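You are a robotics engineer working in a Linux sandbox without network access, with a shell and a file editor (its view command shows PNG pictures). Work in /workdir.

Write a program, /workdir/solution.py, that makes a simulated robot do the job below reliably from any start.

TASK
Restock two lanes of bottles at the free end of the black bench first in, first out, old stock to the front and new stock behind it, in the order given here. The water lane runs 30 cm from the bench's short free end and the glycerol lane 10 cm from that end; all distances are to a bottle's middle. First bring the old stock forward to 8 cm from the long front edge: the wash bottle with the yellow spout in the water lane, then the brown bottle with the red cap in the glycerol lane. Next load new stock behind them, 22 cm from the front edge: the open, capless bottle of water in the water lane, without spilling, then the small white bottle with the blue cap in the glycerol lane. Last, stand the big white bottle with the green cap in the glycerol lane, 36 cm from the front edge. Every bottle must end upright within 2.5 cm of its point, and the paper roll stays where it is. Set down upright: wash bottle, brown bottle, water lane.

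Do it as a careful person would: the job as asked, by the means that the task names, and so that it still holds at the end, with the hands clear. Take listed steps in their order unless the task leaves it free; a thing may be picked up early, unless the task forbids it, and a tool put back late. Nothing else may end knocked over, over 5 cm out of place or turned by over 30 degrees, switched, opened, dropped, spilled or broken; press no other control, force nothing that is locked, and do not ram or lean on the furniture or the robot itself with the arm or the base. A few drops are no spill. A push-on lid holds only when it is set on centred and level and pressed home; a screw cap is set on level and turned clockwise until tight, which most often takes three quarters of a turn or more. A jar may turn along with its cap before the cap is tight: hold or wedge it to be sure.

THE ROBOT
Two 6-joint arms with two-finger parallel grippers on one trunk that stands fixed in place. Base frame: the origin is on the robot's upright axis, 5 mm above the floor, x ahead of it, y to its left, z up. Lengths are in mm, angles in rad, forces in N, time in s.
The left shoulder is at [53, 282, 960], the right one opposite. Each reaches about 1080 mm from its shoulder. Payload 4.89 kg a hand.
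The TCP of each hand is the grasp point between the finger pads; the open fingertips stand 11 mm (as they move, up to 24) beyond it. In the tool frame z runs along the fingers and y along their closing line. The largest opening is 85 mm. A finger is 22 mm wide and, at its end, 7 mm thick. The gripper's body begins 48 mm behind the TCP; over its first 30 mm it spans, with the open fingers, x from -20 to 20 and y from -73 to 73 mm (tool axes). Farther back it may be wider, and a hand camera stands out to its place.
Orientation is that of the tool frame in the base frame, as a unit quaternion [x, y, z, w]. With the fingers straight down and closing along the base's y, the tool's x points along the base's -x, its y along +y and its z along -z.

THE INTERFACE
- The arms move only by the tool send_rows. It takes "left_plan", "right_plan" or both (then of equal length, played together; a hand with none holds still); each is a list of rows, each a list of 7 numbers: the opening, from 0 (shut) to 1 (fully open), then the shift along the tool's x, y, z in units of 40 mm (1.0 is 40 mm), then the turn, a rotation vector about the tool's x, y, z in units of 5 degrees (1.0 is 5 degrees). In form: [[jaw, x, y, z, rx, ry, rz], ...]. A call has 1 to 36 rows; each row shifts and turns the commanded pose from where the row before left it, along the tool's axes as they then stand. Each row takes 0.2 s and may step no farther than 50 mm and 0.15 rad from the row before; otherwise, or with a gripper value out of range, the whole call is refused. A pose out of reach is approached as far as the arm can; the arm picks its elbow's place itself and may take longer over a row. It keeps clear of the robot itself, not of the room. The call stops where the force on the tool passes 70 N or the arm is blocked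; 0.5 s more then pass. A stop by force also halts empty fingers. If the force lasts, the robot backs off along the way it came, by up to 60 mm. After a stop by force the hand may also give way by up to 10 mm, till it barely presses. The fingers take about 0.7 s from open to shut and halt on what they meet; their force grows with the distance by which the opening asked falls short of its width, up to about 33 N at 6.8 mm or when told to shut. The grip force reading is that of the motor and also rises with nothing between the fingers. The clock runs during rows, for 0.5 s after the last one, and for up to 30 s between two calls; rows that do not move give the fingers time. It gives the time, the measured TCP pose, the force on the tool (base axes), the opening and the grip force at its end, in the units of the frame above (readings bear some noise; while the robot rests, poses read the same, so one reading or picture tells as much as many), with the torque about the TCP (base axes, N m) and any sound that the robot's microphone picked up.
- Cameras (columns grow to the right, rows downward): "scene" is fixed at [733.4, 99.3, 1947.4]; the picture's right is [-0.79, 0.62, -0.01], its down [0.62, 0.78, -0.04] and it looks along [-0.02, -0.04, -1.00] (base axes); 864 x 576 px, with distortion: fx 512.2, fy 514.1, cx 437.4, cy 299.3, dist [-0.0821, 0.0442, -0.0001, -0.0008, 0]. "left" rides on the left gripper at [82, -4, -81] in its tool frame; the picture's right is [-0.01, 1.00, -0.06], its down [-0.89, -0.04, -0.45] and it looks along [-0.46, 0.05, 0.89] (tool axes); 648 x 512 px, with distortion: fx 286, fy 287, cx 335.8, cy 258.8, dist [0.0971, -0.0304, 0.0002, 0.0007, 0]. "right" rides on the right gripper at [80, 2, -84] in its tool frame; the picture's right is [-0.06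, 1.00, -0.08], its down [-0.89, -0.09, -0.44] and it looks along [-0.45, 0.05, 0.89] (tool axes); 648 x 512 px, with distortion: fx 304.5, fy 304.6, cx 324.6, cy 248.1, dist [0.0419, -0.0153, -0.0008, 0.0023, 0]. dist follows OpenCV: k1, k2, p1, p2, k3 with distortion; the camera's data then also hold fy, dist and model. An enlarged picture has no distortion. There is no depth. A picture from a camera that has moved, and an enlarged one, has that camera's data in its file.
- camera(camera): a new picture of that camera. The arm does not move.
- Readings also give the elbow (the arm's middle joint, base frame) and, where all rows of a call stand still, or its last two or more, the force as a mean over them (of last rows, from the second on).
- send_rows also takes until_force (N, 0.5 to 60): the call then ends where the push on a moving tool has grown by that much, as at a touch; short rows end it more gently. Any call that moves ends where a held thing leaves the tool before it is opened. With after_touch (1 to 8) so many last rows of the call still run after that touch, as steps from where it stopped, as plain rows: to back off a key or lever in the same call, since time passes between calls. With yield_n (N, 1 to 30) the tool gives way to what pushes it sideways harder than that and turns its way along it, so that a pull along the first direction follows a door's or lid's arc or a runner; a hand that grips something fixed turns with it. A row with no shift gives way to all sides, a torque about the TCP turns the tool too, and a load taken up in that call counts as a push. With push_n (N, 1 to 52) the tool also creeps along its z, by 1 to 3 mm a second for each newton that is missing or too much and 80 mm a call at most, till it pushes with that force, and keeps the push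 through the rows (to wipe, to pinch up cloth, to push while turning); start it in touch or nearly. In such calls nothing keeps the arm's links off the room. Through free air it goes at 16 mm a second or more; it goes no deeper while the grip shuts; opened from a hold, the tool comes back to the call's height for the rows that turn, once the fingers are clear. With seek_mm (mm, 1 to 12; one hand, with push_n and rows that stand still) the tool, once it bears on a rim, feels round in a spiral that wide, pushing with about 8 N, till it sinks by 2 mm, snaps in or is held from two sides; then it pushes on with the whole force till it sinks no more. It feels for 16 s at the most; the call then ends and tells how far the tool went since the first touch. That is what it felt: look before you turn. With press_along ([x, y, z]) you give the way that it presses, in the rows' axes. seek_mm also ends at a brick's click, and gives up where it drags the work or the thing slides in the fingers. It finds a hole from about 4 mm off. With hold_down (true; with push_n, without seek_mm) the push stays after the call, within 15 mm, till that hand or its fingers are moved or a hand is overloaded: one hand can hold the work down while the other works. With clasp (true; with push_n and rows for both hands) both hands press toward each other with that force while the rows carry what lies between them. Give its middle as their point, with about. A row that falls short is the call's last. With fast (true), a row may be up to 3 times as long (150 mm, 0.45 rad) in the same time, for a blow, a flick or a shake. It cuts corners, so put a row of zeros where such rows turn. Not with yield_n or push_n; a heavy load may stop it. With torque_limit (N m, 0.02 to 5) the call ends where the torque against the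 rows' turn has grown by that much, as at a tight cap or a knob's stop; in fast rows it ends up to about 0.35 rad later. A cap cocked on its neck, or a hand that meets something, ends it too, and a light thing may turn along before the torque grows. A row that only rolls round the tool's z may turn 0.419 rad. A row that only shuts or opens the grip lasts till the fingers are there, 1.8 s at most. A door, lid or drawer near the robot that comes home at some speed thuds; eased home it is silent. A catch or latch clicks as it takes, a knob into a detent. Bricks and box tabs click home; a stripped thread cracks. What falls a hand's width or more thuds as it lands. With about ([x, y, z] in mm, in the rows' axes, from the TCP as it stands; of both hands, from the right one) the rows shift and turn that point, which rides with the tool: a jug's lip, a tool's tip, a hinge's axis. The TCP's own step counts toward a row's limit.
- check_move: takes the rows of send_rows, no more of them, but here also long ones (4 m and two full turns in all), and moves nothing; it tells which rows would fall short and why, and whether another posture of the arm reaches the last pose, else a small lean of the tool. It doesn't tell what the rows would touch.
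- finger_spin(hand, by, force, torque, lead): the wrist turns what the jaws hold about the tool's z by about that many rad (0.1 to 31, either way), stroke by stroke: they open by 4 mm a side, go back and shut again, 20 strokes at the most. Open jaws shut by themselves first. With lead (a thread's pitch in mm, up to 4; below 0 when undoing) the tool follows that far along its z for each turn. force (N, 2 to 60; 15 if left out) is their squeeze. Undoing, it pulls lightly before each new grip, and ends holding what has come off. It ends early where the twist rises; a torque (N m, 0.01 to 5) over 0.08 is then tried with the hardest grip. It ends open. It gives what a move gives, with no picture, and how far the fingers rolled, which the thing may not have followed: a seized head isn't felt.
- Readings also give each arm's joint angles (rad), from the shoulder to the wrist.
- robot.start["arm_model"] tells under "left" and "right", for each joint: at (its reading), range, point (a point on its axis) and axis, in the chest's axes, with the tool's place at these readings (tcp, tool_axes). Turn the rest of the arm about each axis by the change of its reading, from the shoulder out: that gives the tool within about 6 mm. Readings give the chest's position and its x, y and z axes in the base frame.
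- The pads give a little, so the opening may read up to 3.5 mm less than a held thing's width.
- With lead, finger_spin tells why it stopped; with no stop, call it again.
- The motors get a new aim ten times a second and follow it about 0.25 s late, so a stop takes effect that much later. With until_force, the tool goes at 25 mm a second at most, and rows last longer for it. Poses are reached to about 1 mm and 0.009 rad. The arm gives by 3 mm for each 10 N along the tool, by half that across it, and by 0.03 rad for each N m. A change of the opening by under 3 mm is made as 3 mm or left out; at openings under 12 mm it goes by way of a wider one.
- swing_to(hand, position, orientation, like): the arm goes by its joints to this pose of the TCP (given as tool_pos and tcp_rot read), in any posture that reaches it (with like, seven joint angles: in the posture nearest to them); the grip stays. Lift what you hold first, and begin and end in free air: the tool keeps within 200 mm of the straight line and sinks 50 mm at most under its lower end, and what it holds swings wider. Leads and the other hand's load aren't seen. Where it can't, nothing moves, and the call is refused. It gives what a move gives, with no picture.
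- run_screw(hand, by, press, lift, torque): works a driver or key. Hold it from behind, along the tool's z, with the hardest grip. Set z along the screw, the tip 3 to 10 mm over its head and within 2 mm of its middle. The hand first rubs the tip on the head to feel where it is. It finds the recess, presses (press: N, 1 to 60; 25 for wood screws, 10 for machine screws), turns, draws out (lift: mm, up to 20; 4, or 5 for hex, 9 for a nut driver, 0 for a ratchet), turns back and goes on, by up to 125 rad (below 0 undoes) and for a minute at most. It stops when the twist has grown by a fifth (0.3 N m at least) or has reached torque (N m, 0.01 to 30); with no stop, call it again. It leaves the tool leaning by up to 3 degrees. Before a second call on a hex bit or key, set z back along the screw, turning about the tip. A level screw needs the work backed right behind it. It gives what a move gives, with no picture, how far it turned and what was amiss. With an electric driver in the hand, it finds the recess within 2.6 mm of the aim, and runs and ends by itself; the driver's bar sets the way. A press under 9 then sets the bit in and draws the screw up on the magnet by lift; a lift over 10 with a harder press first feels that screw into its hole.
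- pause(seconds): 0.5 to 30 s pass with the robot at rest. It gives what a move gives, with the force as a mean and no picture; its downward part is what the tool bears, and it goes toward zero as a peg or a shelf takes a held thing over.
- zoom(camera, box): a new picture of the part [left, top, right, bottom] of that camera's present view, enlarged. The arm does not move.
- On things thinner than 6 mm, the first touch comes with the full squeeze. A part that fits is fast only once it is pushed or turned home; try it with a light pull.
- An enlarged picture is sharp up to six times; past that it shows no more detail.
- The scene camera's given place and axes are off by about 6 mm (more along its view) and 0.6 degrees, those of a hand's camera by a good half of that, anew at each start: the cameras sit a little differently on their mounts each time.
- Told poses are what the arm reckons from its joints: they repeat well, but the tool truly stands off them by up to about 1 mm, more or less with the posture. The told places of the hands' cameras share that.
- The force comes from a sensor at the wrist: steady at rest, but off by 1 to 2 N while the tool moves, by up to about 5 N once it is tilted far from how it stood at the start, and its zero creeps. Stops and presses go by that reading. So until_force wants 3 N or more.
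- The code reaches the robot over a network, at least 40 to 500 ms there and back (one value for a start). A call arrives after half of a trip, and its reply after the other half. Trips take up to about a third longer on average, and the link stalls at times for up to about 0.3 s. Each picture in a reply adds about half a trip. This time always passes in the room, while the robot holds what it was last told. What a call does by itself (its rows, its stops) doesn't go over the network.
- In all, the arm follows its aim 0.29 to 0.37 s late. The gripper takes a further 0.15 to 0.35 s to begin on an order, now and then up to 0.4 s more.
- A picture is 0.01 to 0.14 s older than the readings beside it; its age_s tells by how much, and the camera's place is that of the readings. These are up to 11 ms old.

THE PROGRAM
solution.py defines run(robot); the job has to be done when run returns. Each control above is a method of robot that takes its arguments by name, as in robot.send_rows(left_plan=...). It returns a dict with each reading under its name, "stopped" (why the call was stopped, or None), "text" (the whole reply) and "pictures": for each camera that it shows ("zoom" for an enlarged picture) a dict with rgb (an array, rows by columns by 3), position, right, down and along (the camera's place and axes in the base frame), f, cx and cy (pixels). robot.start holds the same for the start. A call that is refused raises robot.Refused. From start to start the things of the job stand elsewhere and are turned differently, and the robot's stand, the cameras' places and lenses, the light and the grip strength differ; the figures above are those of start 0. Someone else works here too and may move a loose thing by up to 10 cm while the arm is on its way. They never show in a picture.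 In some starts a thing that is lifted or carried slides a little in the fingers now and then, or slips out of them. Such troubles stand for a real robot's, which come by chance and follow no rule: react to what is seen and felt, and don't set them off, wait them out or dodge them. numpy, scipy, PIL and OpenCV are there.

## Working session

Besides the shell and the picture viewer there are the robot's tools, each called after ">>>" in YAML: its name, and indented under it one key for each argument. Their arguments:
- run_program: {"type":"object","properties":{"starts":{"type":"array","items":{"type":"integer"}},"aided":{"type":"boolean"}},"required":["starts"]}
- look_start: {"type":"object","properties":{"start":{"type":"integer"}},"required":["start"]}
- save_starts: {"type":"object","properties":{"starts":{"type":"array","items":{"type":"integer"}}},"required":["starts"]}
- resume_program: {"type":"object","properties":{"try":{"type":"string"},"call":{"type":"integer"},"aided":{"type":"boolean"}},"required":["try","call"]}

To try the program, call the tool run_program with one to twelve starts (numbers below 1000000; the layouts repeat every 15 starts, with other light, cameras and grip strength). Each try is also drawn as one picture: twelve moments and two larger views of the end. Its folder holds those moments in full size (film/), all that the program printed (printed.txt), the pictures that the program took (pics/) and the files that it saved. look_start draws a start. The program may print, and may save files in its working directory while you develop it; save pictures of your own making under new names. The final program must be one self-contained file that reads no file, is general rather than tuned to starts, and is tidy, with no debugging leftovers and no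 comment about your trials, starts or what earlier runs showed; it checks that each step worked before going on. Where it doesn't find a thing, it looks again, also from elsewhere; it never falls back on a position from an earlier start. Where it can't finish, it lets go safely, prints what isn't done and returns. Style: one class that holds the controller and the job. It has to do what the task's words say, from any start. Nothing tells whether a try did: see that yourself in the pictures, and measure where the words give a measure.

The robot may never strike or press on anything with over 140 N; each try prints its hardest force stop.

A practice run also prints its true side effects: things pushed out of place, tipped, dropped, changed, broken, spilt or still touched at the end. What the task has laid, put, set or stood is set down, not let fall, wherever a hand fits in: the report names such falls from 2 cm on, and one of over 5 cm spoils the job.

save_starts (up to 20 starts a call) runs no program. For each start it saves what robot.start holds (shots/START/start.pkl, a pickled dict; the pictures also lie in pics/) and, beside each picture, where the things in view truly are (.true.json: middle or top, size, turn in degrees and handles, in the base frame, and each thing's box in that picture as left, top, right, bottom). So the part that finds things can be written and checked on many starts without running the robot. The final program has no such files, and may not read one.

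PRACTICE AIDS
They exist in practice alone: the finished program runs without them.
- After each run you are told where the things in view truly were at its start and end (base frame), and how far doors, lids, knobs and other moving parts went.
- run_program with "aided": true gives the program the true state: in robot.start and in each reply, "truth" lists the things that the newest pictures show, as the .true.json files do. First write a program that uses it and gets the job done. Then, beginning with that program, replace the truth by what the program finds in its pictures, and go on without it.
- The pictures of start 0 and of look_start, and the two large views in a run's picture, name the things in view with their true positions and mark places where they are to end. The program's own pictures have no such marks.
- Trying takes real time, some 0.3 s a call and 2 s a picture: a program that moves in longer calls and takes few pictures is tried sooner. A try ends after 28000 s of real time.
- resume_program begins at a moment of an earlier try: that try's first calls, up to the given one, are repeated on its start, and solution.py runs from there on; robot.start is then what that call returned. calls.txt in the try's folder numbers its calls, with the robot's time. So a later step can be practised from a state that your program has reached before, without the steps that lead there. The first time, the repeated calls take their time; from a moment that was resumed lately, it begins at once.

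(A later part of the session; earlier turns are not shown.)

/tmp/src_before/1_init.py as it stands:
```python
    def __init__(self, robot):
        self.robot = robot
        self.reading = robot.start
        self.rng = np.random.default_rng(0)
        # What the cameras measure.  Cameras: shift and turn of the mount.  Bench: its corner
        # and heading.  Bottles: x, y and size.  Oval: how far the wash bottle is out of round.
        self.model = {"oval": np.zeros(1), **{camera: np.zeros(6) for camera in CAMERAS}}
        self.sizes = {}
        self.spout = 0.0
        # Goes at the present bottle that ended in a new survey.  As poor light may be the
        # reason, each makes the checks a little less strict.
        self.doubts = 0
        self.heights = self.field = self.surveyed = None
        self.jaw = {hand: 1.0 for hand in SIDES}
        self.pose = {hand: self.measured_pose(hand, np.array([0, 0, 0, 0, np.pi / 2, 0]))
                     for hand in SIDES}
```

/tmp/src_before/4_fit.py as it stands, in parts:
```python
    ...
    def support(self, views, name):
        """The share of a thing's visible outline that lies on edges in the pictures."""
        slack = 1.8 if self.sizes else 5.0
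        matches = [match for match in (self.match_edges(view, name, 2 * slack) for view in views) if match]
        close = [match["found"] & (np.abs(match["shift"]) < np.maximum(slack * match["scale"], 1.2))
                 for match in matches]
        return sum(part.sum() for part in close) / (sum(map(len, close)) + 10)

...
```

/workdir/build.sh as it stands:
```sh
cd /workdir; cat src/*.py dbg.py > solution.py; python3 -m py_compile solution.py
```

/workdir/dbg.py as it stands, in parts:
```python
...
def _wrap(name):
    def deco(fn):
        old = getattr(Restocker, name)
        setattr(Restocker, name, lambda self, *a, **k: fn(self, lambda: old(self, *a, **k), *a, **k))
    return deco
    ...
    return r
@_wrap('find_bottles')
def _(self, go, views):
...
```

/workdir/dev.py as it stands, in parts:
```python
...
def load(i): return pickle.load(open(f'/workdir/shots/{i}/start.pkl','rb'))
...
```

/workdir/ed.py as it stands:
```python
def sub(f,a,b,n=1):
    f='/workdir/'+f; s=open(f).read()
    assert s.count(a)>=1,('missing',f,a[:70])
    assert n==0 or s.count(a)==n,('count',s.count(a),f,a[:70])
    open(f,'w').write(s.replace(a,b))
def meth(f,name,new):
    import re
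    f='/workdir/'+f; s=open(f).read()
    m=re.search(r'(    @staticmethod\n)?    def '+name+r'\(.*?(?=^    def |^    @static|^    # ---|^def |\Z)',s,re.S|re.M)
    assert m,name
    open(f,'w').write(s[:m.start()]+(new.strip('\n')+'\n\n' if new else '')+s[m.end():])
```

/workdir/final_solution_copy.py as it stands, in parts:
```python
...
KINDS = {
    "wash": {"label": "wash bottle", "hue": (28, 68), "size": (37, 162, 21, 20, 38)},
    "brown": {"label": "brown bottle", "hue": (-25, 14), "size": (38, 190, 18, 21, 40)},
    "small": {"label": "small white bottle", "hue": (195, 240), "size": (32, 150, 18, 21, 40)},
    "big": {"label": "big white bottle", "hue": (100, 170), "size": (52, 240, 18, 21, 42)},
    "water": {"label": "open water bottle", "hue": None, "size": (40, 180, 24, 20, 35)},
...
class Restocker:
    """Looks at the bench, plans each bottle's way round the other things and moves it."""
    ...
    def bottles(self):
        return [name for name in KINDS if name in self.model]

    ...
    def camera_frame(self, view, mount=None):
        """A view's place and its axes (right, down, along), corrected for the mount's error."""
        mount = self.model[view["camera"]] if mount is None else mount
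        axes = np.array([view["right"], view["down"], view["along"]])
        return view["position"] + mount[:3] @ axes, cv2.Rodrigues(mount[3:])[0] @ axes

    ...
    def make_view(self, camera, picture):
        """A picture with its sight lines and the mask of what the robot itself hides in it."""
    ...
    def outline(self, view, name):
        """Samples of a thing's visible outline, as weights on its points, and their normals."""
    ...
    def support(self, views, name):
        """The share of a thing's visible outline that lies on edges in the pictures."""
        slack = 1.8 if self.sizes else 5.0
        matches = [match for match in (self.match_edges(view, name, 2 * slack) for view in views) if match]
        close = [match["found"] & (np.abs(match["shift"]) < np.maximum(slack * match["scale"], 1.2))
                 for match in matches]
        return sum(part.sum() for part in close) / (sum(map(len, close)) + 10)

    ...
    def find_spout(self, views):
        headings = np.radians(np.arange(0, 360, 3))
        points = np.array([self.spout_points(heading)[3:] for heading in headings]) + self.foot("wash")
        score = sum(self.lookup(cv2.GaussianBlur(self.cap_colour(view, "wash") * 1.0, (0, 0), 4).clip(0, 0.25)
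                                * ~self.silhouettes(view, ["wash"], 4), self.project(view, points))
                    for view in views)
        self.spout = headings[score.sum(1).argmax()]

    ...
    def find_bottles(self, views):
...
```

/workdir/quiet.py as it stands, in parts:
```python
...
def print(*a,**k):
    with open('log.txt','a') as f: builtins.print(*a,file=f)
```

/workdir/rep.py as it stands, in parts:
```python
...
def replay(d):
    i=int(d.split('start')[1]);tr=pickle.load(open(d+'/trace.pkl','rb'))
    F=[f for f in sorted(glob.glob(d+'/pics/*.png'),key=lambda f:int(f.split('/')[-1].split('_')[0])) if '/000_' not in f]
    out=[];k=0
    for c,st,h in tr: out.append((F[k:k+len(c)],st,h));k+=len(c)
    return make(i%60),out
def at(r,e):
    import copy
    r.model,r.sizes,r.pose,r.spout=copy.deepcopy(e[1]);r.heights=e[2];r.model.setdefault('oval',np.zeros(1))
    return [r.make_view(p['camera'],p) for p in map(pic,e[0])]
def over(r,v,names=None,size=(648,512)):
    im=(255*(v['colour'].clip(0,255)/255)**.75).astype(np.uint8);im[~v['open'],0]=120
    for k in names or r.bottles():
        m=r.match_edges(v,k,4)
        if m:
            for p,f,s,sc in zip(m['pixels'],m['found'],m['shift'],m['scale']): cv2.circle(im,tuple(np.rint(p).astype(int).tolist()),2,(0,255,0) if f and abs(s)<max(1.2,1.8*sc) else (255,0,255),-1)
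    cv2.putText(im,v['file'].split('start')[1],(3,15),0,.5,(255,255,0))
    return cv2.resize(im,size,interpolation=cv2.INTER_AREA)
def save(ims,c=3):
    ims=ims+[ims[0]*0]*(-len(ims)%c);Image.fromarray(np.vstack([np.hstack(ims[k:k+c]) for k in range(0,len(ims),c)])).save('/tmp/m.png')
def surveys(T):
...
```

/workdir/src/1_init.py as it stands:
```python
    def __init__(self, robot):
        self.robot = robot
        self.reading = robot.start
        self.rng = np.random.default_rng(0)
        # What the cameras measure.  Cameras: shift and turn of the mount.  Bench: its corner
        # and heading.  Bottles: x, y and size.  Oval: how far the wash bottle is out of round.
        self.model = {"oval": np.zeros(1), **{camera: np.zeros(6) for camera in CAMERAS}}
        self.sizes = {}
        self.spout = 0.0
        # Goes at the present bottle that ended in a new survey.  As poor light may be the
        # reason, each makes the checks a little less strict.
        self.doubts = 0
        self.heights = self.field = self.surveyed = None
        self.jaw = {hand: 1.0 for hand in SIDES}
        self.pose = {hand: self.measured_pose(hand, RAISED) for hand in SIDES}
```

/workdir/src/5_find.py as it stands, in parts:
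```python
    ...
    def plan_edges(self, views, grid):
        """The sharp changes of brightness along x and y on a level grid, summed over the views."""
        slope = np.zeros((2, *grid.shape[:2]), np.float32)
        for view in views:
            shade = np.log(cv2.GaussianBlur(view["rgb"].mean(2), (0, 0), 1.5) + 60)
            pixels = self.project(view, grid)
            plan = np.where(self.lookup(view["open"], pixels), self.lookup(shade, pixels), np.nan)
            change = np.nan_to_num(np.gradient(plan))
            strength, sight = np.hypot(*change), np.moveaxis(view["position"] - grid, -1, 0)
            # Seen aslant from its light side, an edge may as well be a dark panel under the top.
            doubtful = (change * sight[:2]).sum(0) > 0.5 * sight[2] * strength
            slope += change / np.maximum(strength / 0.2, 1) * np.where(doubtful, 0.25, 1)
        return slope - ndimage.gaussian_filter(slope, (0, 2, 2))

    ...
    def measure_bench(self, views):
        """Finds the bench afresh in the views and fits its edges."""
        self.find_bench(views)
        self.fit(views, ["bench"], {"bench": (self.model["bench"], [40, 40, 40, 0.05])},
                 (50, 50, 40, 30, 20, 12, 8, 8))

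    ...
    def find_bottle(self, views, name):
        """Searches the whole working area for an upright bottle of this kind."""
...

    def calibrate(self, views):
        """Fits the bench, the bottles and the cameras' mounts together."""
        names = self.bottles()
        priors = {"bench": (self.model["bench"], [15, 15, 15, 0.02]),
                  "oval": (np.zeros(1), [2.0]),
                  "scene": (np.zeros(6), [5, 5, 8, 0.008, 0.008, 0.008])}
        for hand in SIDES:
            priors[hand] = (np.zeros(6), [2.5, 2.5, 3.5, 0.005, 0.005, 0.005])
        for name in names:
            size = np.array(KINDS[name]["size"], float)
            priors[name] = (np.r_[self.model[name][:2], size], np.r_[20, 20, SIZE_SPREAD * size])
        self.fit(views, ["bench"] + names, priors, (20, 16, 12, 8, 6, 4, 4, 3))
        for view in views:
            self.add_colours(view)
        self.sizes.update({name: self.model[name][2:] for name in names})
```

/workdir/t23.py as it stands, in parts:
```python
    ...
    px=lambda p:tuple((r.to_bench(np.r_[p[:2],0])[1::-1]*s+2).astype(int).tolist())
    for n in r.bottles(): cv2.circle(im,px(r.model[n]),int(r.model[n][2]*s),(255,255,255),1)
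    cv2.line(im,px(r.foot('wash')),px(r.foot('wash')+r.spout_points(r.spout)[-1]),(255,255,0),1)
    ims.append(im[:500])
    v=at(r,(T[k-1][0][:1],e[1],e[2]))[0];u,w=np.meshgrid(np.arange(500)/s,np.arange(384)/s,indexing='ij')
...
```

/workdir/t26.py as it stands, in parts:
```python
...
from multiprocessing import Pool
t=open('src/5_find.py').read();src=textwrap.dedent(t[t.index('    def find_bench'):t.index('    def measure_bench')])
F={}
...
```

```bash
cd /workdir && cp final_solution_copy.py solution.py && cut -c1-170 runs/033_start260015/log.txt | grep -v cand && python3 - <<'EOF'
from rep import *
r,T=replay('runs/033_start260015');e=T[-2];V=at(r,(e[0],(T[-1][1][0],T[-1][1][1],e[1][2],T[-1][1][3]),e[2]))
print({k:v for k,v in r.model.items()})
a=over(r,V[0],size=(864,576))[150:500,280:580];save([cv2.resize(a,(439,512)),over(r,V[1])[:,105:544],over(r,V[2])[:,105:544]],3)
EOF
```

```text
[5] BENCH 6 0.234 [363.5  -42.82 905.     0.86]
[106] BENCH 19 0.605 [374.65 -15.51 885.     0.84]
[106] survey 0.84 wash [620. 312.] 0.81 brown [168. 374.] 0.83 small [310. 359.] 0.92 big [464. 376.] 0.90 water [543. 154.] 0.84
[106]    check wash 0.15 0.19 1.3 [70, 4, 0]
[106] NOT AS EXPECTED
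[212] survey 0.84 wash [620. 312.] 0.82 brown [168. 374.] 0.82 small [310. 359.] 0.92 big [464. 376.] 0.89 water [543. 154.] 0.84
[212]    check wash 0.15 0.19 1.5 [70, 4, 0]
[212] NOT AS EXPECTED
[212] PLAN wash left [1009.1   233.74 1055.71    0.23    0.8     0.  ] 0.67 6 0.0
[236]    check wash 0.54 0.53 1.4 [37, 60, 0]
[236]    check brown 0.11 0.15 2.6 [65, 0, 0]
[236] NOT AS EXPECTED
[236] placed wash False [620.5 312.4   0. ]
{'oval': array([-0.38]), 'scene': array([-0.19, -0.47, -0.9 , -0.  ,  0.  ,  0.  ]), 'left': array([ 1.2 , -0.37, -5.18,  0.  ,  0.  , -0.  ]), 'right': array([-0.35, -0.6 ,  2.92,  0.01,  0.01,  0.  ]), 'bench': array([373.85, -28.25, 882.74,   0.86]), 'wash': array([1016.5 ,  235.46,   35.04,  170.5 ,   20.13,   19.57,   40.65]), 'brown': array([ 765.79, -146.65,   38.21,  190.27,   17.73,   20.22,   38.98]), 'small': array([847.82, -29.42,  32.54, 150.45,  17.59,  19.96,  40.07]), 'big': array([962.01,  75.76,  52.44, 240.47,  17.68,  19.94,  42.23]), 'water': array([845.75, 280.84,  40.  , 181.26,  24.09,  19.86,  32.45])}
```

View /tmp/m.png

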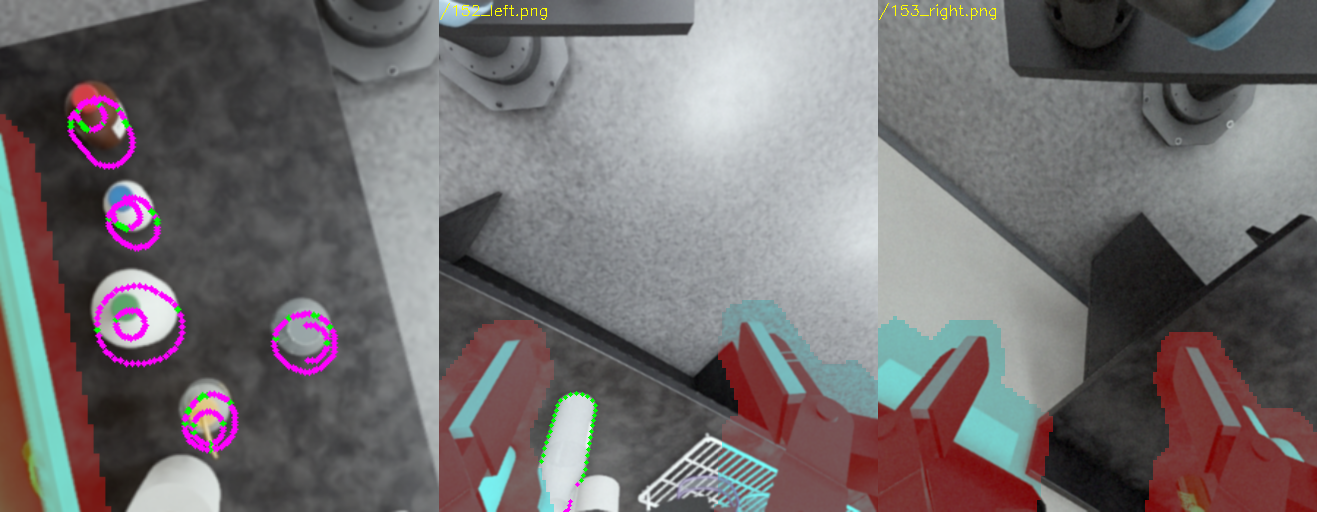

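```bash
cd /workdir && python3 - <<'EOF'
import glob,pickle,numpy as np
np.set_printoptions(suppress=True,precision=4,linewidth=200)
M=[]
for f in glob.glob('runs/01[45789]_*/trace.pkl')+glob.glob('runs/02[12]_*/trace.pkl')+glob.glob('runs/031_*/trace.pkl'):
    m=pickle.load(open(f,'rb'))[-1][1][0];M.append([m[c] for c in ('scene','left','right')])
M=np.array(M);print(len(M));print(M.std(0));print(abs(M).max(0))
from ed import *
sub('src/5_find.py','''    def calibrate(self, views):
        """Fits the bench, the bottles and the cameras' mounts together."""
        names = self.bottles()
''','''    def aim_scene_camera(self, scene):
        """Finds the scene camera's turn on its mount roughly, as that which puts most outlines on edges."""
        def merit(mount):
            self.model["scene"] = mount
            return sum(self.support([scene], name) for name in ["bench"] + self.bottles())

        turns = np.linspace(-0.048, 0.048, 17)
        self.model["scene"] = max((np.r_[0, 0, 0, tilt, pan, 0] for tilt in turns for pan in turns), key=merit)

    def calibrate(self, views):
        """Fits the bench, the bottles and the cameras' mounts together."""
        if not self.sizes:
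            self.aim_scene_camera(next(view for view in views if view["camera"] == "scene"))
        names = self.bottles()
''')
EOF
cat > t34.py <<'EOF'
from t26 import *
import copy
SC=float(sys.argv[1]);OLD=sys.argv[2]=='old'
if OLD: M.Restocker.aim_scene_camera=lambda s,v:None
def two(d):
    i=int(d.split('start')[1]);r,T=replay(d);ab=surveys(T)[0];ref=copy.deepcopy(T[ab[1]][1][0]);rng=np.random.default_rng(i)
    # replace this start's camera errors by SC times the usual
    err={c:rng.normal(size=6)*SC*np.array([5,5,8,.008,.008,.008])*(1 if c=='scene' else .55) for c in M.CAMERAS}
    V=[]
    for e in T[ab[0]:ab[1]]:
        r.model,r.sizes,r.pose,r.spout=copy.deepcopy(e[1])
        for p in map(pic,e[0]):
            c=p['camera']
            for m in (ref[c],err[c]):
                eye,ax=r.camera_frame(p,m);p={**p,'position':eye,'right':ax[0],'down':ax[1],'along':ax[2]}
            V.append(r.make_view(c,p))
    t=time.time();r.measure_bench(V);r.find_bottles(V);t=time.time()-t
    sc=[v for v in V if v['camera']=='scene'];S=[r.support(sc,n) for n in r.bottles() if len(r.outline(sc[0],n)[0])>=30]
    E=max(np.linalg.norm(r.model[n][:2]-ref[n][:2]) for n in r.bottles());Z=max(abs(r.model[n][3]+r.model['bench'][2]-ref[n][3]-ref['bench'][2]) for n in r.bottles())
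    return (i,len(r.bottles()),min(S or [1]),E,Z,np.hypot(*err['scene'][3:5])*1000,t)
with Pool(2) as p: A=np.array(p.map(two,sys.argv[3:],1))
print(len(A),'bad',int(((A[:,2]<.45)|(A[:,1]<5)).sum()));print(A[np.argsort(A[:,2])[:4]]);print(A.min(0),np.median(A,0),A.max(0),sep='\n')
EOF
export OMP_NUM_THREADS=1 OPENBLAS_NUM_THREADS=1; time python3 t34.py 2 old runs/022_* runs/031_*;  time python3 t34.py 2 new runs/022_* runs/031_*
```

```text
72
[[1.8409 1.9974 6.2493 0.0054 0.0052 0.0047]
 [2.2211 2.1162 3.5894 0.0035 0.0035 0.0037]
 [1.9052 1.9821 3.2285 0.0037 0.003  0.0038]]
[[ 4.4432  4.2602 15.7389  0.0121  0.0159  0.0104]
 [ 6.7593  5.4767  7.6248  0.0084  0.0082  0.0102]
 [ 5.0038  5.2826  6.9404  0.0102  0.0079  0.0085]]
20 bad 14
[[7082.      5.      0.04    0.4     0.91   27.69    9.09]
 [ 414.      4.      0.04    0.23    0.53   13.99    9.04]
 [7116.      5.      0.05    1.17    2.26   29.04   10.06]
 [ 410.      5.      0.05    0.8     1.18   26.73   10.79]]
[405.     4.     0.04   0.13   0.29   3.07   6.8 ]
[421.     5.     0.1    0.52   1.09  19.8    9.17]
[7116.      5.      0.82    1.85   18.91   40.58   10.92]
20 bad 1
[[7084.      5.      0.42    0.73   16.43    3.07   10.55]
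 [7116.      5.      0.51    0.9     1.88   29.04   11.6 ]
 [ 415.      5.      0.52    0.32    0.37   17.68   10.87]
 [ 405.      5.      0.58    1.37    2.15   25.89   12.66]]
[405.     5.     0.42   0.18   0.32   3.07  10.19]
[421.     5.     0.7    0.58   0.94  19.8   11.07]
[7116.      5.      0.82    1.37   18.57   40.58   12.66]
real	1m46.545s
user	3m15.694s
sys	0m1.366s

real	2m3.677s
user	3m55.147s
sys	0m0.896s
```

```bash
cd /workdir && python3 - <<'EOF'
s=open('t34.py').read()
s=s.replace("    return (i,len","""    for n in r.bottles():
        if abs(r.model[n][3]-ref[n][3])>4 or abs(r.model[n][4]-ref[n][4])>1.5: print('  ',i,n,r.model[n][2:],ref[n][2:],round(r.support(V,n),2),flush=True)
    return (i,len""").replace("default_rng(i)","default_rng(i+int(os.environ.get('SEED',0)))")
open('t34.py','w').write(s)
EOF
export OMP_NUM_THREADS=1 OPENBLAS_NUM_THREADS=1; python3 t34.py 2 new runs/022_* runs/031_* | grep "^  " ; time python3 t34.py 1 new runs/01[45789]_* runs/02[12]_* runs/031_*
```

```text
   419 wash [ 34.8  178.32  19.69  19.58  45.8 ] [ 35.03 161.44  19.91  19.3   39.2 ] 0.63
   419 big [ 52.12 258.53  17.41  20.91  59.84] [ 52.24 240.01  17.67  19.8   42.3 ] 0.71
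   7084 brown [ 37.64 206.47  17.69  20.73  41.09] [ 37.83 189.77  17.56  20.72  39.63] 0.65
72 bad 0
[[115510.        5.        0.53      0.29      0.51     12.02     10.35]
 [   415.        5.        0.56      0.14      0.15      8.84     10.19]
 [   405.        5.        0.6       0.19      0.28     12.94     10.13]
 [   203.        5.        0.61      0.26      0.33     15.09     10.18]]
[75.    5.    0.53  0.06  0.07  0.32  9.2 ]
[411.5    5.     0.74   0.25   0.37   9.56  10.09]
[147014.        5.        0.82      1.05      1.7      29.31     11.43]
real	6m37.430s
user	12m53.270s
sys	0m2.664s
```

```bash
cd /workdir && python3 - <<'EOF'
from ed import *
sub('src/5_find.py','''        if not self.sizes:
            self.aim_scene_camera(next(view for view in views if view["camera"] == "scene"))
''','')
sub('src/5_find.py','''        self.sizes.update({name: self.model[name][2:] for name in names})
''','''        self.calibrated = bool(names)

    def measure(self, views):
        """Finds the bottles anew; at first also the bench, the cameras' mounts and the bottles' sizes."""
        if not self.calibrated:
            self.measure_bench(views)
            self.find_bottles(views, [name for name in KINDS if KINDS[name]["hue"]])
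            self.aim_scene_camera(next(view for view in views if view["camera"] == "scene"))
            self.calibrate(views)
        self.find_bottles(views, KINDS)
        if set(self.bottles()) - set(self.sizes):
            self.calibrate(views)
            self.sizes.update({name: self.model[name][2:] for name in self.bottles()})
''')
sub('src/5_find.py','''    def aim_scene_camera(''','''    def find_bottles(self, views, names):
        for name in KINDS:
            self.model.pop(name, None)
        for name in names:
            self.find_bottle(views, name)
        if "wash" in self.model:
            self.find_spout(views)

    def aim_scene_camera(''')
meth('src/8_move.py','find_bottles','')
sub('src/8_move.py','''            if not self.sizes:
                self.measure_bench(views)
            self.find_bottles(views)
''','''            self.measure(views)
''')
sub('src/4_fit.py','1.8 if self.sizes else 5.0','1.8 if self.calibrated else 5.0')
sub('src/1_init.py','''        self.sizes = {}
''','''        self.calibrated = False
        self.sizes = {}
''')
sub('dbg.py',"@_wrap('find_bottles')","@_wrap('measure')")
sub('t34.py',"r.measure_bench(V);r.find_bottles(V)","r.measure(V)")
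sub('rep.py',"r.heights=e[2];","r.heights=e[2];r.calibrated=bool(r.sizes);")
EOF
grep -n "self.sizes\b" src/*.py | cut -c1-150; export OMP_NUM_THREADS=1 OPENBLAS_NUM_THREADS=1; time python3 t34.py 2 new runs/022_* runs/031_*
```

```text
src/1_init.py:9:        self.sizes = {}
src/5_find.py:50:        radius, height, cap, cap_height, _ = self.sizes.get(name, KINDS[name]["size"])
src/5_find.py:76:        size = np.array(self.sizes.get(name, KINDS[name]["size"]), float)
src/5_find.py:78:        spread = np.r_[20, 20, size * SIZE_SPREAD * (0.01 if name in self.sizes else 1)]
src/5_find.py:149:        if set(self.bottles()) - set(self.sizes):
src/5_find.py:151:            self.sizes.update({name: self.model[name][2:] for name in self.bottles()})
src/7_plan.py:110:        corner = foot + (self.sizes[name][1] - GRIP_DEPTH) * UP - 13 * (pitch - np.pi / 4) * ahead
src/9_job.py:4:        return abs(self.reading[hand + "_finger_gap"] - 2 * self.sizes[name][2]) < 6
20 bad 0
[[7116.      5.      0.51    0.9     1.88   29.04   12.55]
 [ 415.      5.      0.52    0.32    0.38   17.68   12.14]
 [ 405.      5.      0.58    1.37    2.15   25.89   14.65]
 [ 423.      5.      0.64    0.85    1.86   12.08   11.66]]
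[405.     5.     0.51   0.18   0.32   3.07  11.45]
[421.     5.     0.72   0.58   0.77  19.8   11.97]
[7116.      5.      0.82    1.37    2.15   40.58   14.65]
real	2m13.749s
user	4m18.749s
sys	0m0.953s
```

```bash
cd /workdir && export OMP_NUM_THREADS=1 OPENBLAS_NUM_THREADS=1; time SEED=7 python3 t34.py 1 new runs/01[45789]_* runs/02[12]_* runs/031_*
```

```text
72 bad 0
[[115510.        5.        0.59      0.5       0.78     12.09     11.32]
 [   203.        5.        0.6       0.31      0.35     10.92     11.91]
 [   405.        5.        0.6       0.28      0.47     15.05     10.24]
 [   415.        5.        0.6       0.18      0.21     13.92     12.  ]]
[75.    5.    0.59  0.06  0.04  0.32 10.  ]
[411.5    5.     0.74   0.26   0.42   8.85  11.11]
[147014.        5.        0.84      0.74      1.28     26.72     12.25]
real	7m9.098s
user	14m0.274s
sys	0m2.645s
```

```bash
cd /workdir && sh build.sh && echo built
```

```text
built
```

>>> run_program:
  starts: [260015,330012,340018,350024,360003,370014,380015,390001,400005,410012,420004,430012]

```text
start 260015: the program ran to its end; ended at 468 s after 290 calls; force stops 0; side effects: none; picture: runs/034_start260015/film.png
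truly, at the start (base frame, mm): wash bottle middle [1027.0, 246.0, 992.0], turned -127.0 degrees; glycerol bottle middle [768.0, -146.0, 978.0], turned -122.0 degrees; water bottle middle [848.0, 281.0, 973.0], turned 149.0 degrees; glycerol bottle middle [850.0, -29.0, 958.0], turned 139.0 degrees; glycerol bottle middle [964.0, 76.0, 1003.0], turned 88.0 degrees
truly, at the end (base frame, mm): wash bottle middle [639.0, 149.0, 992.0], turned -143.0 degrees; wash worktop top [1113.0, 290.0, 883.0], turned -131.0 degrees; glycerol bottle middle [502.0, -5.0, 978.0], turned -123.0 degrees; water bottle middle [740.0, 53.0, 973.0], turned 143.0 degrees; glycerol bottle middle [608.0, -95.0, 958.0], turned 147.0 degrees; glycerol bottle middle [712.0, -189.0, 1003.0], turned 77.0 degrees
All five bottles stand in their places.
goals [631 146] [500  -5] [737  54] [606 -97] [ 712 -189] 325 MB surveys 1 grips 5

start 330012: the program ran to its end; ended at 570 s after 293 calls; force stops 0; side effects: none; picture: runs/034_start330012/film.png
truly, at the start (base frame, mm): wash bottle middle [889.0, 94.0, 993.0], turned -138.0 degrees; wash worktop top [1081.0, 143.0, 883.0], turned -136.0 degrees; glycerol bottle middle [692.0, -307.0, 978.0], turned 53.0 degrees; water bottle middle [728.0, 206.0, 973.0], turned 79.0 degrees; glycerol bottle middle [758.0, -153.0, 958.0], turned 179.0 degrees; glycerol bottle middle [944.0, -41.0, 1003.0], turned -55.0 degrees
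truly, at the end (base frame, mm): wash bottle middle [596.0, 46.0, 993.0], turned -148.0 degrees; wash worktop top [1081.0, 143.0, 883.0], turned -136.0 degrees; glycerol bottle middle [445.0, -96.0, 978.0], turned 53.0 degrees; water bottle middle [687.0, -58.0, 973.0], turned 78.0 degrees; glycerol bottle middle [542.0, -196.0, 958.0], turned -177.0 degrees; glycerol bottle middle [639.0, -296.0, 1003.0], turned -58.0 degrees
All five bottles stand in their places.
goals [590  43] [445 -95] [687 -58] [ 542 -196] [ 639 -297] 325 MB surveys 1 grips 5

start 340018: the program ran to its end; ended at 482 s after 285 calls; force stops 0; side effects: none; picture: runs/034_start340018/film.png
truly, at the start (base frame, mm): wash bottle middle [963.0, 132.0, 985.0], turned -154.0 degrees; wash worktop top [1075.0, 198.0, 885.0], turned -137.0 degrees; glycerol bottle middle [675.0, -214.0, 980.0], turned 35.0 degrees; water bottle middle [794.0, 192.0, 975.0], turned -55.0 degrees; glycerol bottle middle [741.0, -114.0, 960.0], turned -161.0 degrees; glycerol bottle middle [892.0, -43.0, 1005.0], turned 133.0 degrees; specimen jar middle [806.0, -399.0, 935.0], turned -130.0 degrees
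truly, at the end (base frame, mm): wash bottle middle [591.0, 104.0, 985.0], turned -169.0 degrees; wash worktop top [1075.0, 198.0, 885.0], turned -137.0 degrees; glycerol bottle middle [437.0, -34.0, 980.0], turned 35.0 degrees; water bottle middle [679.0, 0.0, 975.0], turned -57.0 degrees; glycerol bottle middle [533.0, -135.0, 960.0], turned -167.0 degrees; glycerol bottle middle [629.0, -237.0, 1005.0], turned 139.0 degrees
All five bottles stand in their places.
goals [583 104] [437 -33] [679   2] [ 533 -135] [ 629 -237] 341 MB surveys 1 grips 5

start 350024: the program ran to its end; ended at 595 s after 354 calls; force stops 0; side effects: none; picture: runs/034_start350024/film.png
truly, at the start (base frame, mm): wash bottle middle [998.0, 252.0, 982.0], turned -159.0 degrees; wash worktop top [1109.0, 303.0, 878.0], turned -130.0 degrees; glycerol bottle middle [802.0, -199.0, 973.0], turned -55.0 degrees; water bottle middle [798.0, 337.0, 968.0], turned 132.0 degrees; glycerol bottle middle [872.0, -27.0, 953.0], turned -162.0 degrees; glycerol bottle middle [1049.0, 114.0, 998.0], turned -149.0 degrees
truly, at the end (base frame, mm): wash bottle middle [641.0, 151.0, 982.0], turned -166.0 degrees; wash worktop top [1109.0, 303.0, 878.0], turned -130.0 degrees; glycerol bottle middle [505.0, -4.0, 973.0], turned -59.0 degrees; water bottle middle [740.0, 61.0, 968.0], turned 130.0 degrees; glycerol bottle middle [612.0, -94.0, 953.0], turned -154.0 degrees; glycerol bottle middle [720.0, -182.0, 998.0], turned -159.0 degrees
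All five bottles stand in their places.
goals [632 149] [504  -4] [740  59] [612 -94] [ 719 -184] 344 MB surveys 2 grips 5

start 360003: the program ran to its end; ended at 627 s after 411 calls; force stops 0; side effects: none; picture: runs/034_start360003/film.png
truly, at the start (base frame, mm): wash bottle middle [989.0, -7.0, 984.0], turned -151.0 degrees; wash worktop top [1105.0, 151.0, 875.0], turned -136.0 degrees; glycerol bottle middle [713.0, -344.0, 970.0], turned 175.0 degrees; water bottle middle [856.0, 34.0, 965.0], turned 17.0 degrees; glycerol bottle middle [792.0, -218.0, 950.0], turned 141.0 degrees; glycerol bottle middle [918.0, -150.0, 995.0], turned -17.0 degrees; specimen jar middle [779.0, 196.0, 942.0], turned -46.0 degrees
truly, at the end (base frame, mm): wash bottle middle [624.0, 55.0, 984.0], turned -165.0 degrees; wash worktop top [1105.0, 151.0, 875.0], turned -136.0 degrees; glycerol bottle middle [470.0, -86.0, 970.0], turned 174.0 degrees; water bottle middle [712.0, -49.0, 965.0], turned 20.0 degrees; glycerol bottle middle [567.0, -188.0, 950.0], turned 155.0 degrees; glycerol bottle middle [664.0, -289.0, 995.0], turned -20.0 degrees
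All five bottles stand in their places.
goals [615  52] [470 -86] [711 -50] [ 567 -188] [ 663 -289] 340 MB surveys 1 grips 9

start 370014: the program ran to its end; ended at 738 s after 366 calls; force stops 0; side effects: none; picture: runs/034_start370014/film.png
truly, at the start (base frame, mm): wash bottle middle [1049.0, -33.0, 987.0], turned -124.0 degrees; wash worktop top [1086.0, 209.0, 881.0], turned -132.0 degrees; glycerol bottle middle [814.0, -448.0, 976.0], turned -118.0 degrees; water bottle middle [815.0, 65.0, 971.0], turned -69.0 degrees; glycerol bottle middle [854.0, -290.0, 956.0], turned 65.0 degrees; glycerol bottle middle [991.0, -203.0, 1001.0], turned 143.0 degrees
truly, at the end (base frame, mm): wash bottle middle [606.0, 80.0, 987.0], turned -118.0 degrees; wash worktop top [1086.0, 209.0, 881.0], turned -132.0 degrees; glycerol bottle middle [469.0, -76.0, 976.0], turned -108.0 degrees; water bottle middle [707.0, -21.0, 971.0], turned -71.0 degrees; glycerol bottle middle [574.0, -170.0, 956.0], turned 90.0 degrees; glycerol bottle middle [678.0, -262.0, 1001.0], turned 136.0 degrees
All five bottles stand in their places.
goals [603  72] [470 -77] [708 -21] [ 574 -170] [ 678 -264] 329 MB surveys 1 grips 7

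start 380015: the program ran to its end; ended at 465 s after 289 calls; force stops 0; side effects: none; picture: runs/034_start380015/film.png
truly, at the start (base frame, mm): wash bottle middle [1027.0, 246.0, 992.0], turned -127.0 degrees; wash worktop top [1113.0, 290.0, 883.0], turned -131.0 degrees; glycerol bottle middle [768.0, -146.0, 978.0], turned -122.0 degrees; water bottle middle [848.0, 281.0, 973.0], turned 149.0 degrees; glycerol bottle middle [850.0, -29.0, 958.0], turned 139.0 degrees; glycerol bottle middle [964.0, 76.0, 1003.0], turned 88.0 degrees
truly, at the end (base frame, mm): wash bottle middle [638.0, 150.0, 992.0], turned -142.0 degrees; wash worktop top [1113.0, 290.0, 883.0], turned -131.0 degrees; glycerol bottle middle [505.0, -4.0, 978.0], turned -122.0 degrees; water bottle middle [741.0, 54.0, 973.0], turned 143.0 degrees; glycerol bottle middle [608.0, -97.0, 958.0], turned 147.0 degrees; glycerol bottle middle [714.0, -187.0, 1003.0], turned 78.0 degrees
All five bottles stand in their places.
goals [635 147] [504  -4] [741  55] [610 -96] [ 715 -188] 325 MB surveys 1 grips 5

start 390001: the program ran to its end; ended at 478 s after 295 calls; force stops 0; side effects: none; picture: runs/034_start390001/film.png
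truly, at the start (base frame, mm): wash bottle middle [805.0, -637.0, 984.0], turned 163.0 degrees; wash worktop top [1010.0, -574.0, 886.0], turned -176.0 degrees; glycerol bottle middle [370.0, -778.0, 981.0], turned -43.0 degrees; water bottle middle [735.0, -490.0, 976.0], turned -159.0 degrees; glycerol bottle middle [508.0, -730.0, 961.0], turned -152.0 degrees; glycerol bottle middle [719.0, -762.0, 1006.0], turned -6.0 degrees
truly, at the end (base frame, mm): wash bottle middle [579.0, -330.0, 984.0], turned -175.0 degrees; wash worktop top [1010.0, -574.0, 886.0], turned -176.0 degrees; glycerol bottle middle [370.0, -345.0, 981.0], turned -21.0 degrees; water bottle middle [578.0, -474.0, 976.0], turned -159.0 degrees; glycerol bottle middle [379.0, -487.0, 961.0], turned -152.0 degrees; glycerol bottle middle [387.0, -625.0, 1006.0], turned -51.0 degrees
All five bottles stand in their places.
goals [ 569 -334] [ 369 -347] [ 578 -474] [ 378 -486] [ 387 -626] 343 MB surveys 1 grips 5

start 400005: the program ran to its end; ended at 724 s after 411 calls; force stops 0; side effects: none; picture: runs/034_start400005/film.png
truly, at the start (base frame, mm): wash bottle middle [937.0, 242.0, 978.0], turned -150.0 degrees; wash worktop top [1071.0, 370.0, 875.0], turned -128.0 degrees; glycerol bottle middle [681.0, -185.0, 970.0], turned 31.0 degrees; water bottle middle [752.0, 327.0, 965.0], turned 99.0 degrees; glycerol bottle middle [794.0, 9.0, 950.0], turned -99.0 degrees; glycerol bottle middle [917.0, 100.0, 995.0], turned 57.0 degrees
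truly, at the end (base frame, mm): wash bottle middle [608.0, 208.0, 978.0], turned -158.0 degrees; wash worktop top [1071.0, 370.0, 875.0], turned -128.0 degrees; glycerol bottle middle [474.0, 45.0, 970.0], turned 35.0 degrees; water bottle middle [709.0, 117.0, 965.0], turned 100.0 degrees; glycerol bottle middle [586.0, -42.0, 950.0], turned -89.0 degrees; glycerol bottle middle [695.0, -126.0, 995.0], turned 50.0 degrees
All five bottles stand in their places.
goals [598 204] [474  47] [708 118] [584 -39] [ 694 -126] 324 MB surveys 1 grips 9

start 410012: the program ran to its end; ended at 504 s after 293 calls; force stops 0; side effects: none; picture: runs/034_start410012/film.png
truly, at the start (base frame, mm): wash bottle middle [976.0, -8.0, 977.0], turned -147.0 degrees; glycerol bottle middle [773.0, -439.0, 974.0], turned 64.0 degrees; water bottle middle [826.0, 49.0, 969.0], turned 80.0 degrees; glycerol bottle middle [825.0, -282.0, 954.0], turned 1.0 degrees; glycerol bottle middle [1007.0, -169.0, 999.0], turned -148.0 degrees; empty jar middle [772.0, 233.0, 949.0], turned -9.0 degrees
truly, at the end (base frame, mm): wash bottle middle [609.0, 87.0, 977.0], turned -132.0 degrees; wash worktop top [1095.0, 186.0, 879.0], turned -135.0 degrees; glycerol bottle middle [464.0, -61.0, 974.0], turned 103.0 degrees; water bottle middle [706.0, -19.0, 969.0], turned 81.0 degrees; glycerol bottle middle [561.0, -160.0, 954.0], turned 23.0 degrees; glycerol bottle middle [660.0, -260.0, 999.0], turned -168.0 degrees
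All five bottles stand in their places.
goals [606  80] [464 -60] [705 -20] [ 562 -160] [ 660 -260] 334 MB surveys 1 grips 5

start 420004: the program ran to its end; ended at 748 s after 388 calls; force stops 0; side effects: none; picture: runs/034_start420004/film.png
truly, at the start (base frame, mm): wash bottle middle [971.0, -83.0, 992.0], turned -134.0 degrees; glycerol bottle middle [698.0, -469.0, 983.0], turned 143.0 degrees; water bottle middle [804.0, -24.0, 978.0], turned 60.0 degrees; glycerol bottle middle [787.0, -308.0, 963.0], turned 99.0 degrees; glycerol bottle middle [937.0, -232.0, 1008.0], turned -45.0 degrees
truly, at the end (base frame, mm): wash bottle middle [596.0, 42.0, 992.0], turned -114.0 degrees; glycerol bottle middle [444.0, -103.0, 983.0], turned 169.0 degrees; water bottle middle [688.0, -71.0, 978.0], turned 62.0 degrees; glycerol bottle middle [540.0, -208.0, 963.0], turned 114.0 degrees; glycerol bottle middle [636.0, -311.0, 1008.0], turned -52.0 degrees
All five bottles stand in their places.
goals [593  32] [ 446 -103] [688 -71] [ 540 -207] [ 635 -310] 308 MB surveys 1 grips 8

start 430012: the program ran to its end; ended at 467 s after 276 calls; force stops 0; side effects: none; picture: runs/034_start430012/film.png
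truly, at the start (base frame, mm): wash bottle middle [939.0, -23.0, 973.0], turned -149.0 degrees; glycerol bottle middle [644.0, -378.0, 970.0], turned -115.0 degrees; water bottle middle [780.0, 120.0, 965.0], turned 78.0 degrees; glycerol bottle middle [747.0, -227.0, 950.0], turned 131.0 degrees; glycerol bottle middle [887.0, -159.0, 995.0], turned 131.0 degrees
truly, at the end (base frame, mm): wash bottle middle [653.0, 7.0, 973.0], turned -154.0 degrees; glycerol bottle middle [492.0, -127.0, 970.0], turned -114.0 degrees; water bottle middle [737.0, -104.0, 965.0], turned 74.0 degrees; glycerol bottle middle [585.0, -233.0, 950.0], turned 119.0 degrees; glycerol bottle middle [678.0, -338.0, 995.0], turned 128.0 degrees
All five bottles stand in their places.
goals [646   3] [ 494 -127] [ 737 -103] [ 586 -234] [ 677 -340] 331 MB surveys 1 grips 5
```

```bash
cd /workdir && grep -B4 "NOT AS\|CLUTTER" runs/034_start350024/log.txt | cut -c1-150; grep "survey\|cand water" runs/034_start350024/log.txt | cut -c1-160; for d in runs/034_* runs/031_* runs/022_*; do grep " check " $d/log.txt | awk -v d=${d#runs/} '{m=($4>$5)?$4:$5; if(min==""||m<min){min=m;n=$3}} END{print min,n,d}'; done | sort -n | head -6; for d in runs/034_*; do grep -H PLAN $d/log.txt; done | awk '$NF>12 || $(NF-1)<10 {print $1,$3,"room",$(NF-1),"lift",$NF}'
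```

```text
[103] cand water [549.  87.   0.] 0.85 6.3
[103] survey 0.92 wash [600. 289.] 0.90 brown [141. 433.] 0.86 small [318. 377.] 0.97 big [539. 422.] 0.97 water [550.  87.] 0.87
[302] cand water [550.  87.   0.] 0.85 6.8
[302] cand water [773. 363.   0.] 0.21 8.6
[302] survey 0.92 wash [296.  77.] 0.85 brown [141. 433.] 0.86 small [318. 377.] 0.94 big [539. 422.] 0.94 water [550.  87.] 0.85
0.56 wash 031_start7101
0.58 brown 022_start415
0.58 water 034_start260015
0.59 water 034_start380015
0.6 water 034_start360003
0.63 brown 022_start414
runs/034_start260015/log.txt:[106] wash room 6 lift 0.0
runs/034_start360003/log.txt:[112] wash room 8 lift 21.0
runs/034_start360003/log.txt:[188] wash room 8 lift 0.0
runs/034_start380015/log.txt:[108] wash room 9 lift 0.0
```

```bash
cd /workdir && grep -v "check\|carry\|cand" runs/034_start350024/log.txt | sed -n 4,20p | cut -c1-170
```

```text
[103] PLAN wash left [ 980.83  246.76 1042.08   -0.19    1.08    0.  ] 0.07 41 0.0
[141] weight 4.1 39.3 [0.4, 0.2, -4.2] 0.1
[176] down 0.2
[187] refit wash [295.  77.   0.] 0.87 0.8
[187] placed wash True [295.4  77.2   0. ]
[187] PLAN brown left [ 798.09 -196.42 1070.54   -0.7     1.08    0.  ] 0.06 43 0.0
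[196] STOP left None [-2.05 -0.63 -7.44  0.    0.01  0.01] [-0.2, 0.6, -0.6] 85.3
[196] NO TRAVEL left [ 763.55 -167.57 1160.54   -0.7     1.08    0.  ]
[196] placed brown False [140.9 433.1   0. ]
[302] survey 0.92 wash [296.  77.] 0.85 brown [141. 433.] 0.86 small [318. 377.] 0.94 big [539. 422.] 0.94 water [550.  87.] 0.85
[302] PLAN brown left [ 798.12 -196.31 1070.54   -0.7     1.08    0.  ] 0.06 43 0.0
[335] weight 5.4 35.7 [0.1, 0.7, -5.5] 0.1
[369] down 0.4
[379] refit brown [100.  80.   0.] 0.83 0.5
[379] placed brown True [100.2  80.4   0. ]
[379] PLAN water left [ 795.52  336.45 1060.64   -0.11    1.26    0.  ] 0.07 46 0.0
[404] weight 5.3 46.8 [-0.2, 1.1, -5.6] 0.3
```

```bash
cd /workdir && cat src/*.py > solution.py && python3 -m py_compile solution.py && cp solution.py final_solution_copy.py && awk 'length>118{print FNR": "length}' solution.py; grep -n "open(\|pickle\|truth\|_wrap\|note(" solution.py; python3 - <<'EOF'
import ast,re,collections
s=open('/workdir/solution.py').read();t=ast.parse(s)
c=collections.Counter(re.findall(r'[A-Za-z_]\w*',s))
names=[n.name for n in ast.walk(t) if isinstance(n,ast.FunctionDef)]+[x.id for n in t.body if isinstance(n,ast.Assign) for g in n.targets for x in ast.walk(g) if isinstance(x,ast.Name)]
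print('unused:',[n for n in names if c[n]<2],'dupes',[n for n,k in collections.Counter(names).items() if k>1],'double blank in class',len(re.findall(r'\n\n\n    ',s)),'missing blank',len(re.findall(r'[^\nd]\n    def ',s)))
EOF
md5sum solution.py; wc -l solution.py
```

```text
unused: ['__init__'] dupes [] double blank in class 0 missing blank 0
911cc1fe9c83cf8dc7bae5b9c705b928  solution.py
1163 solution.py
```

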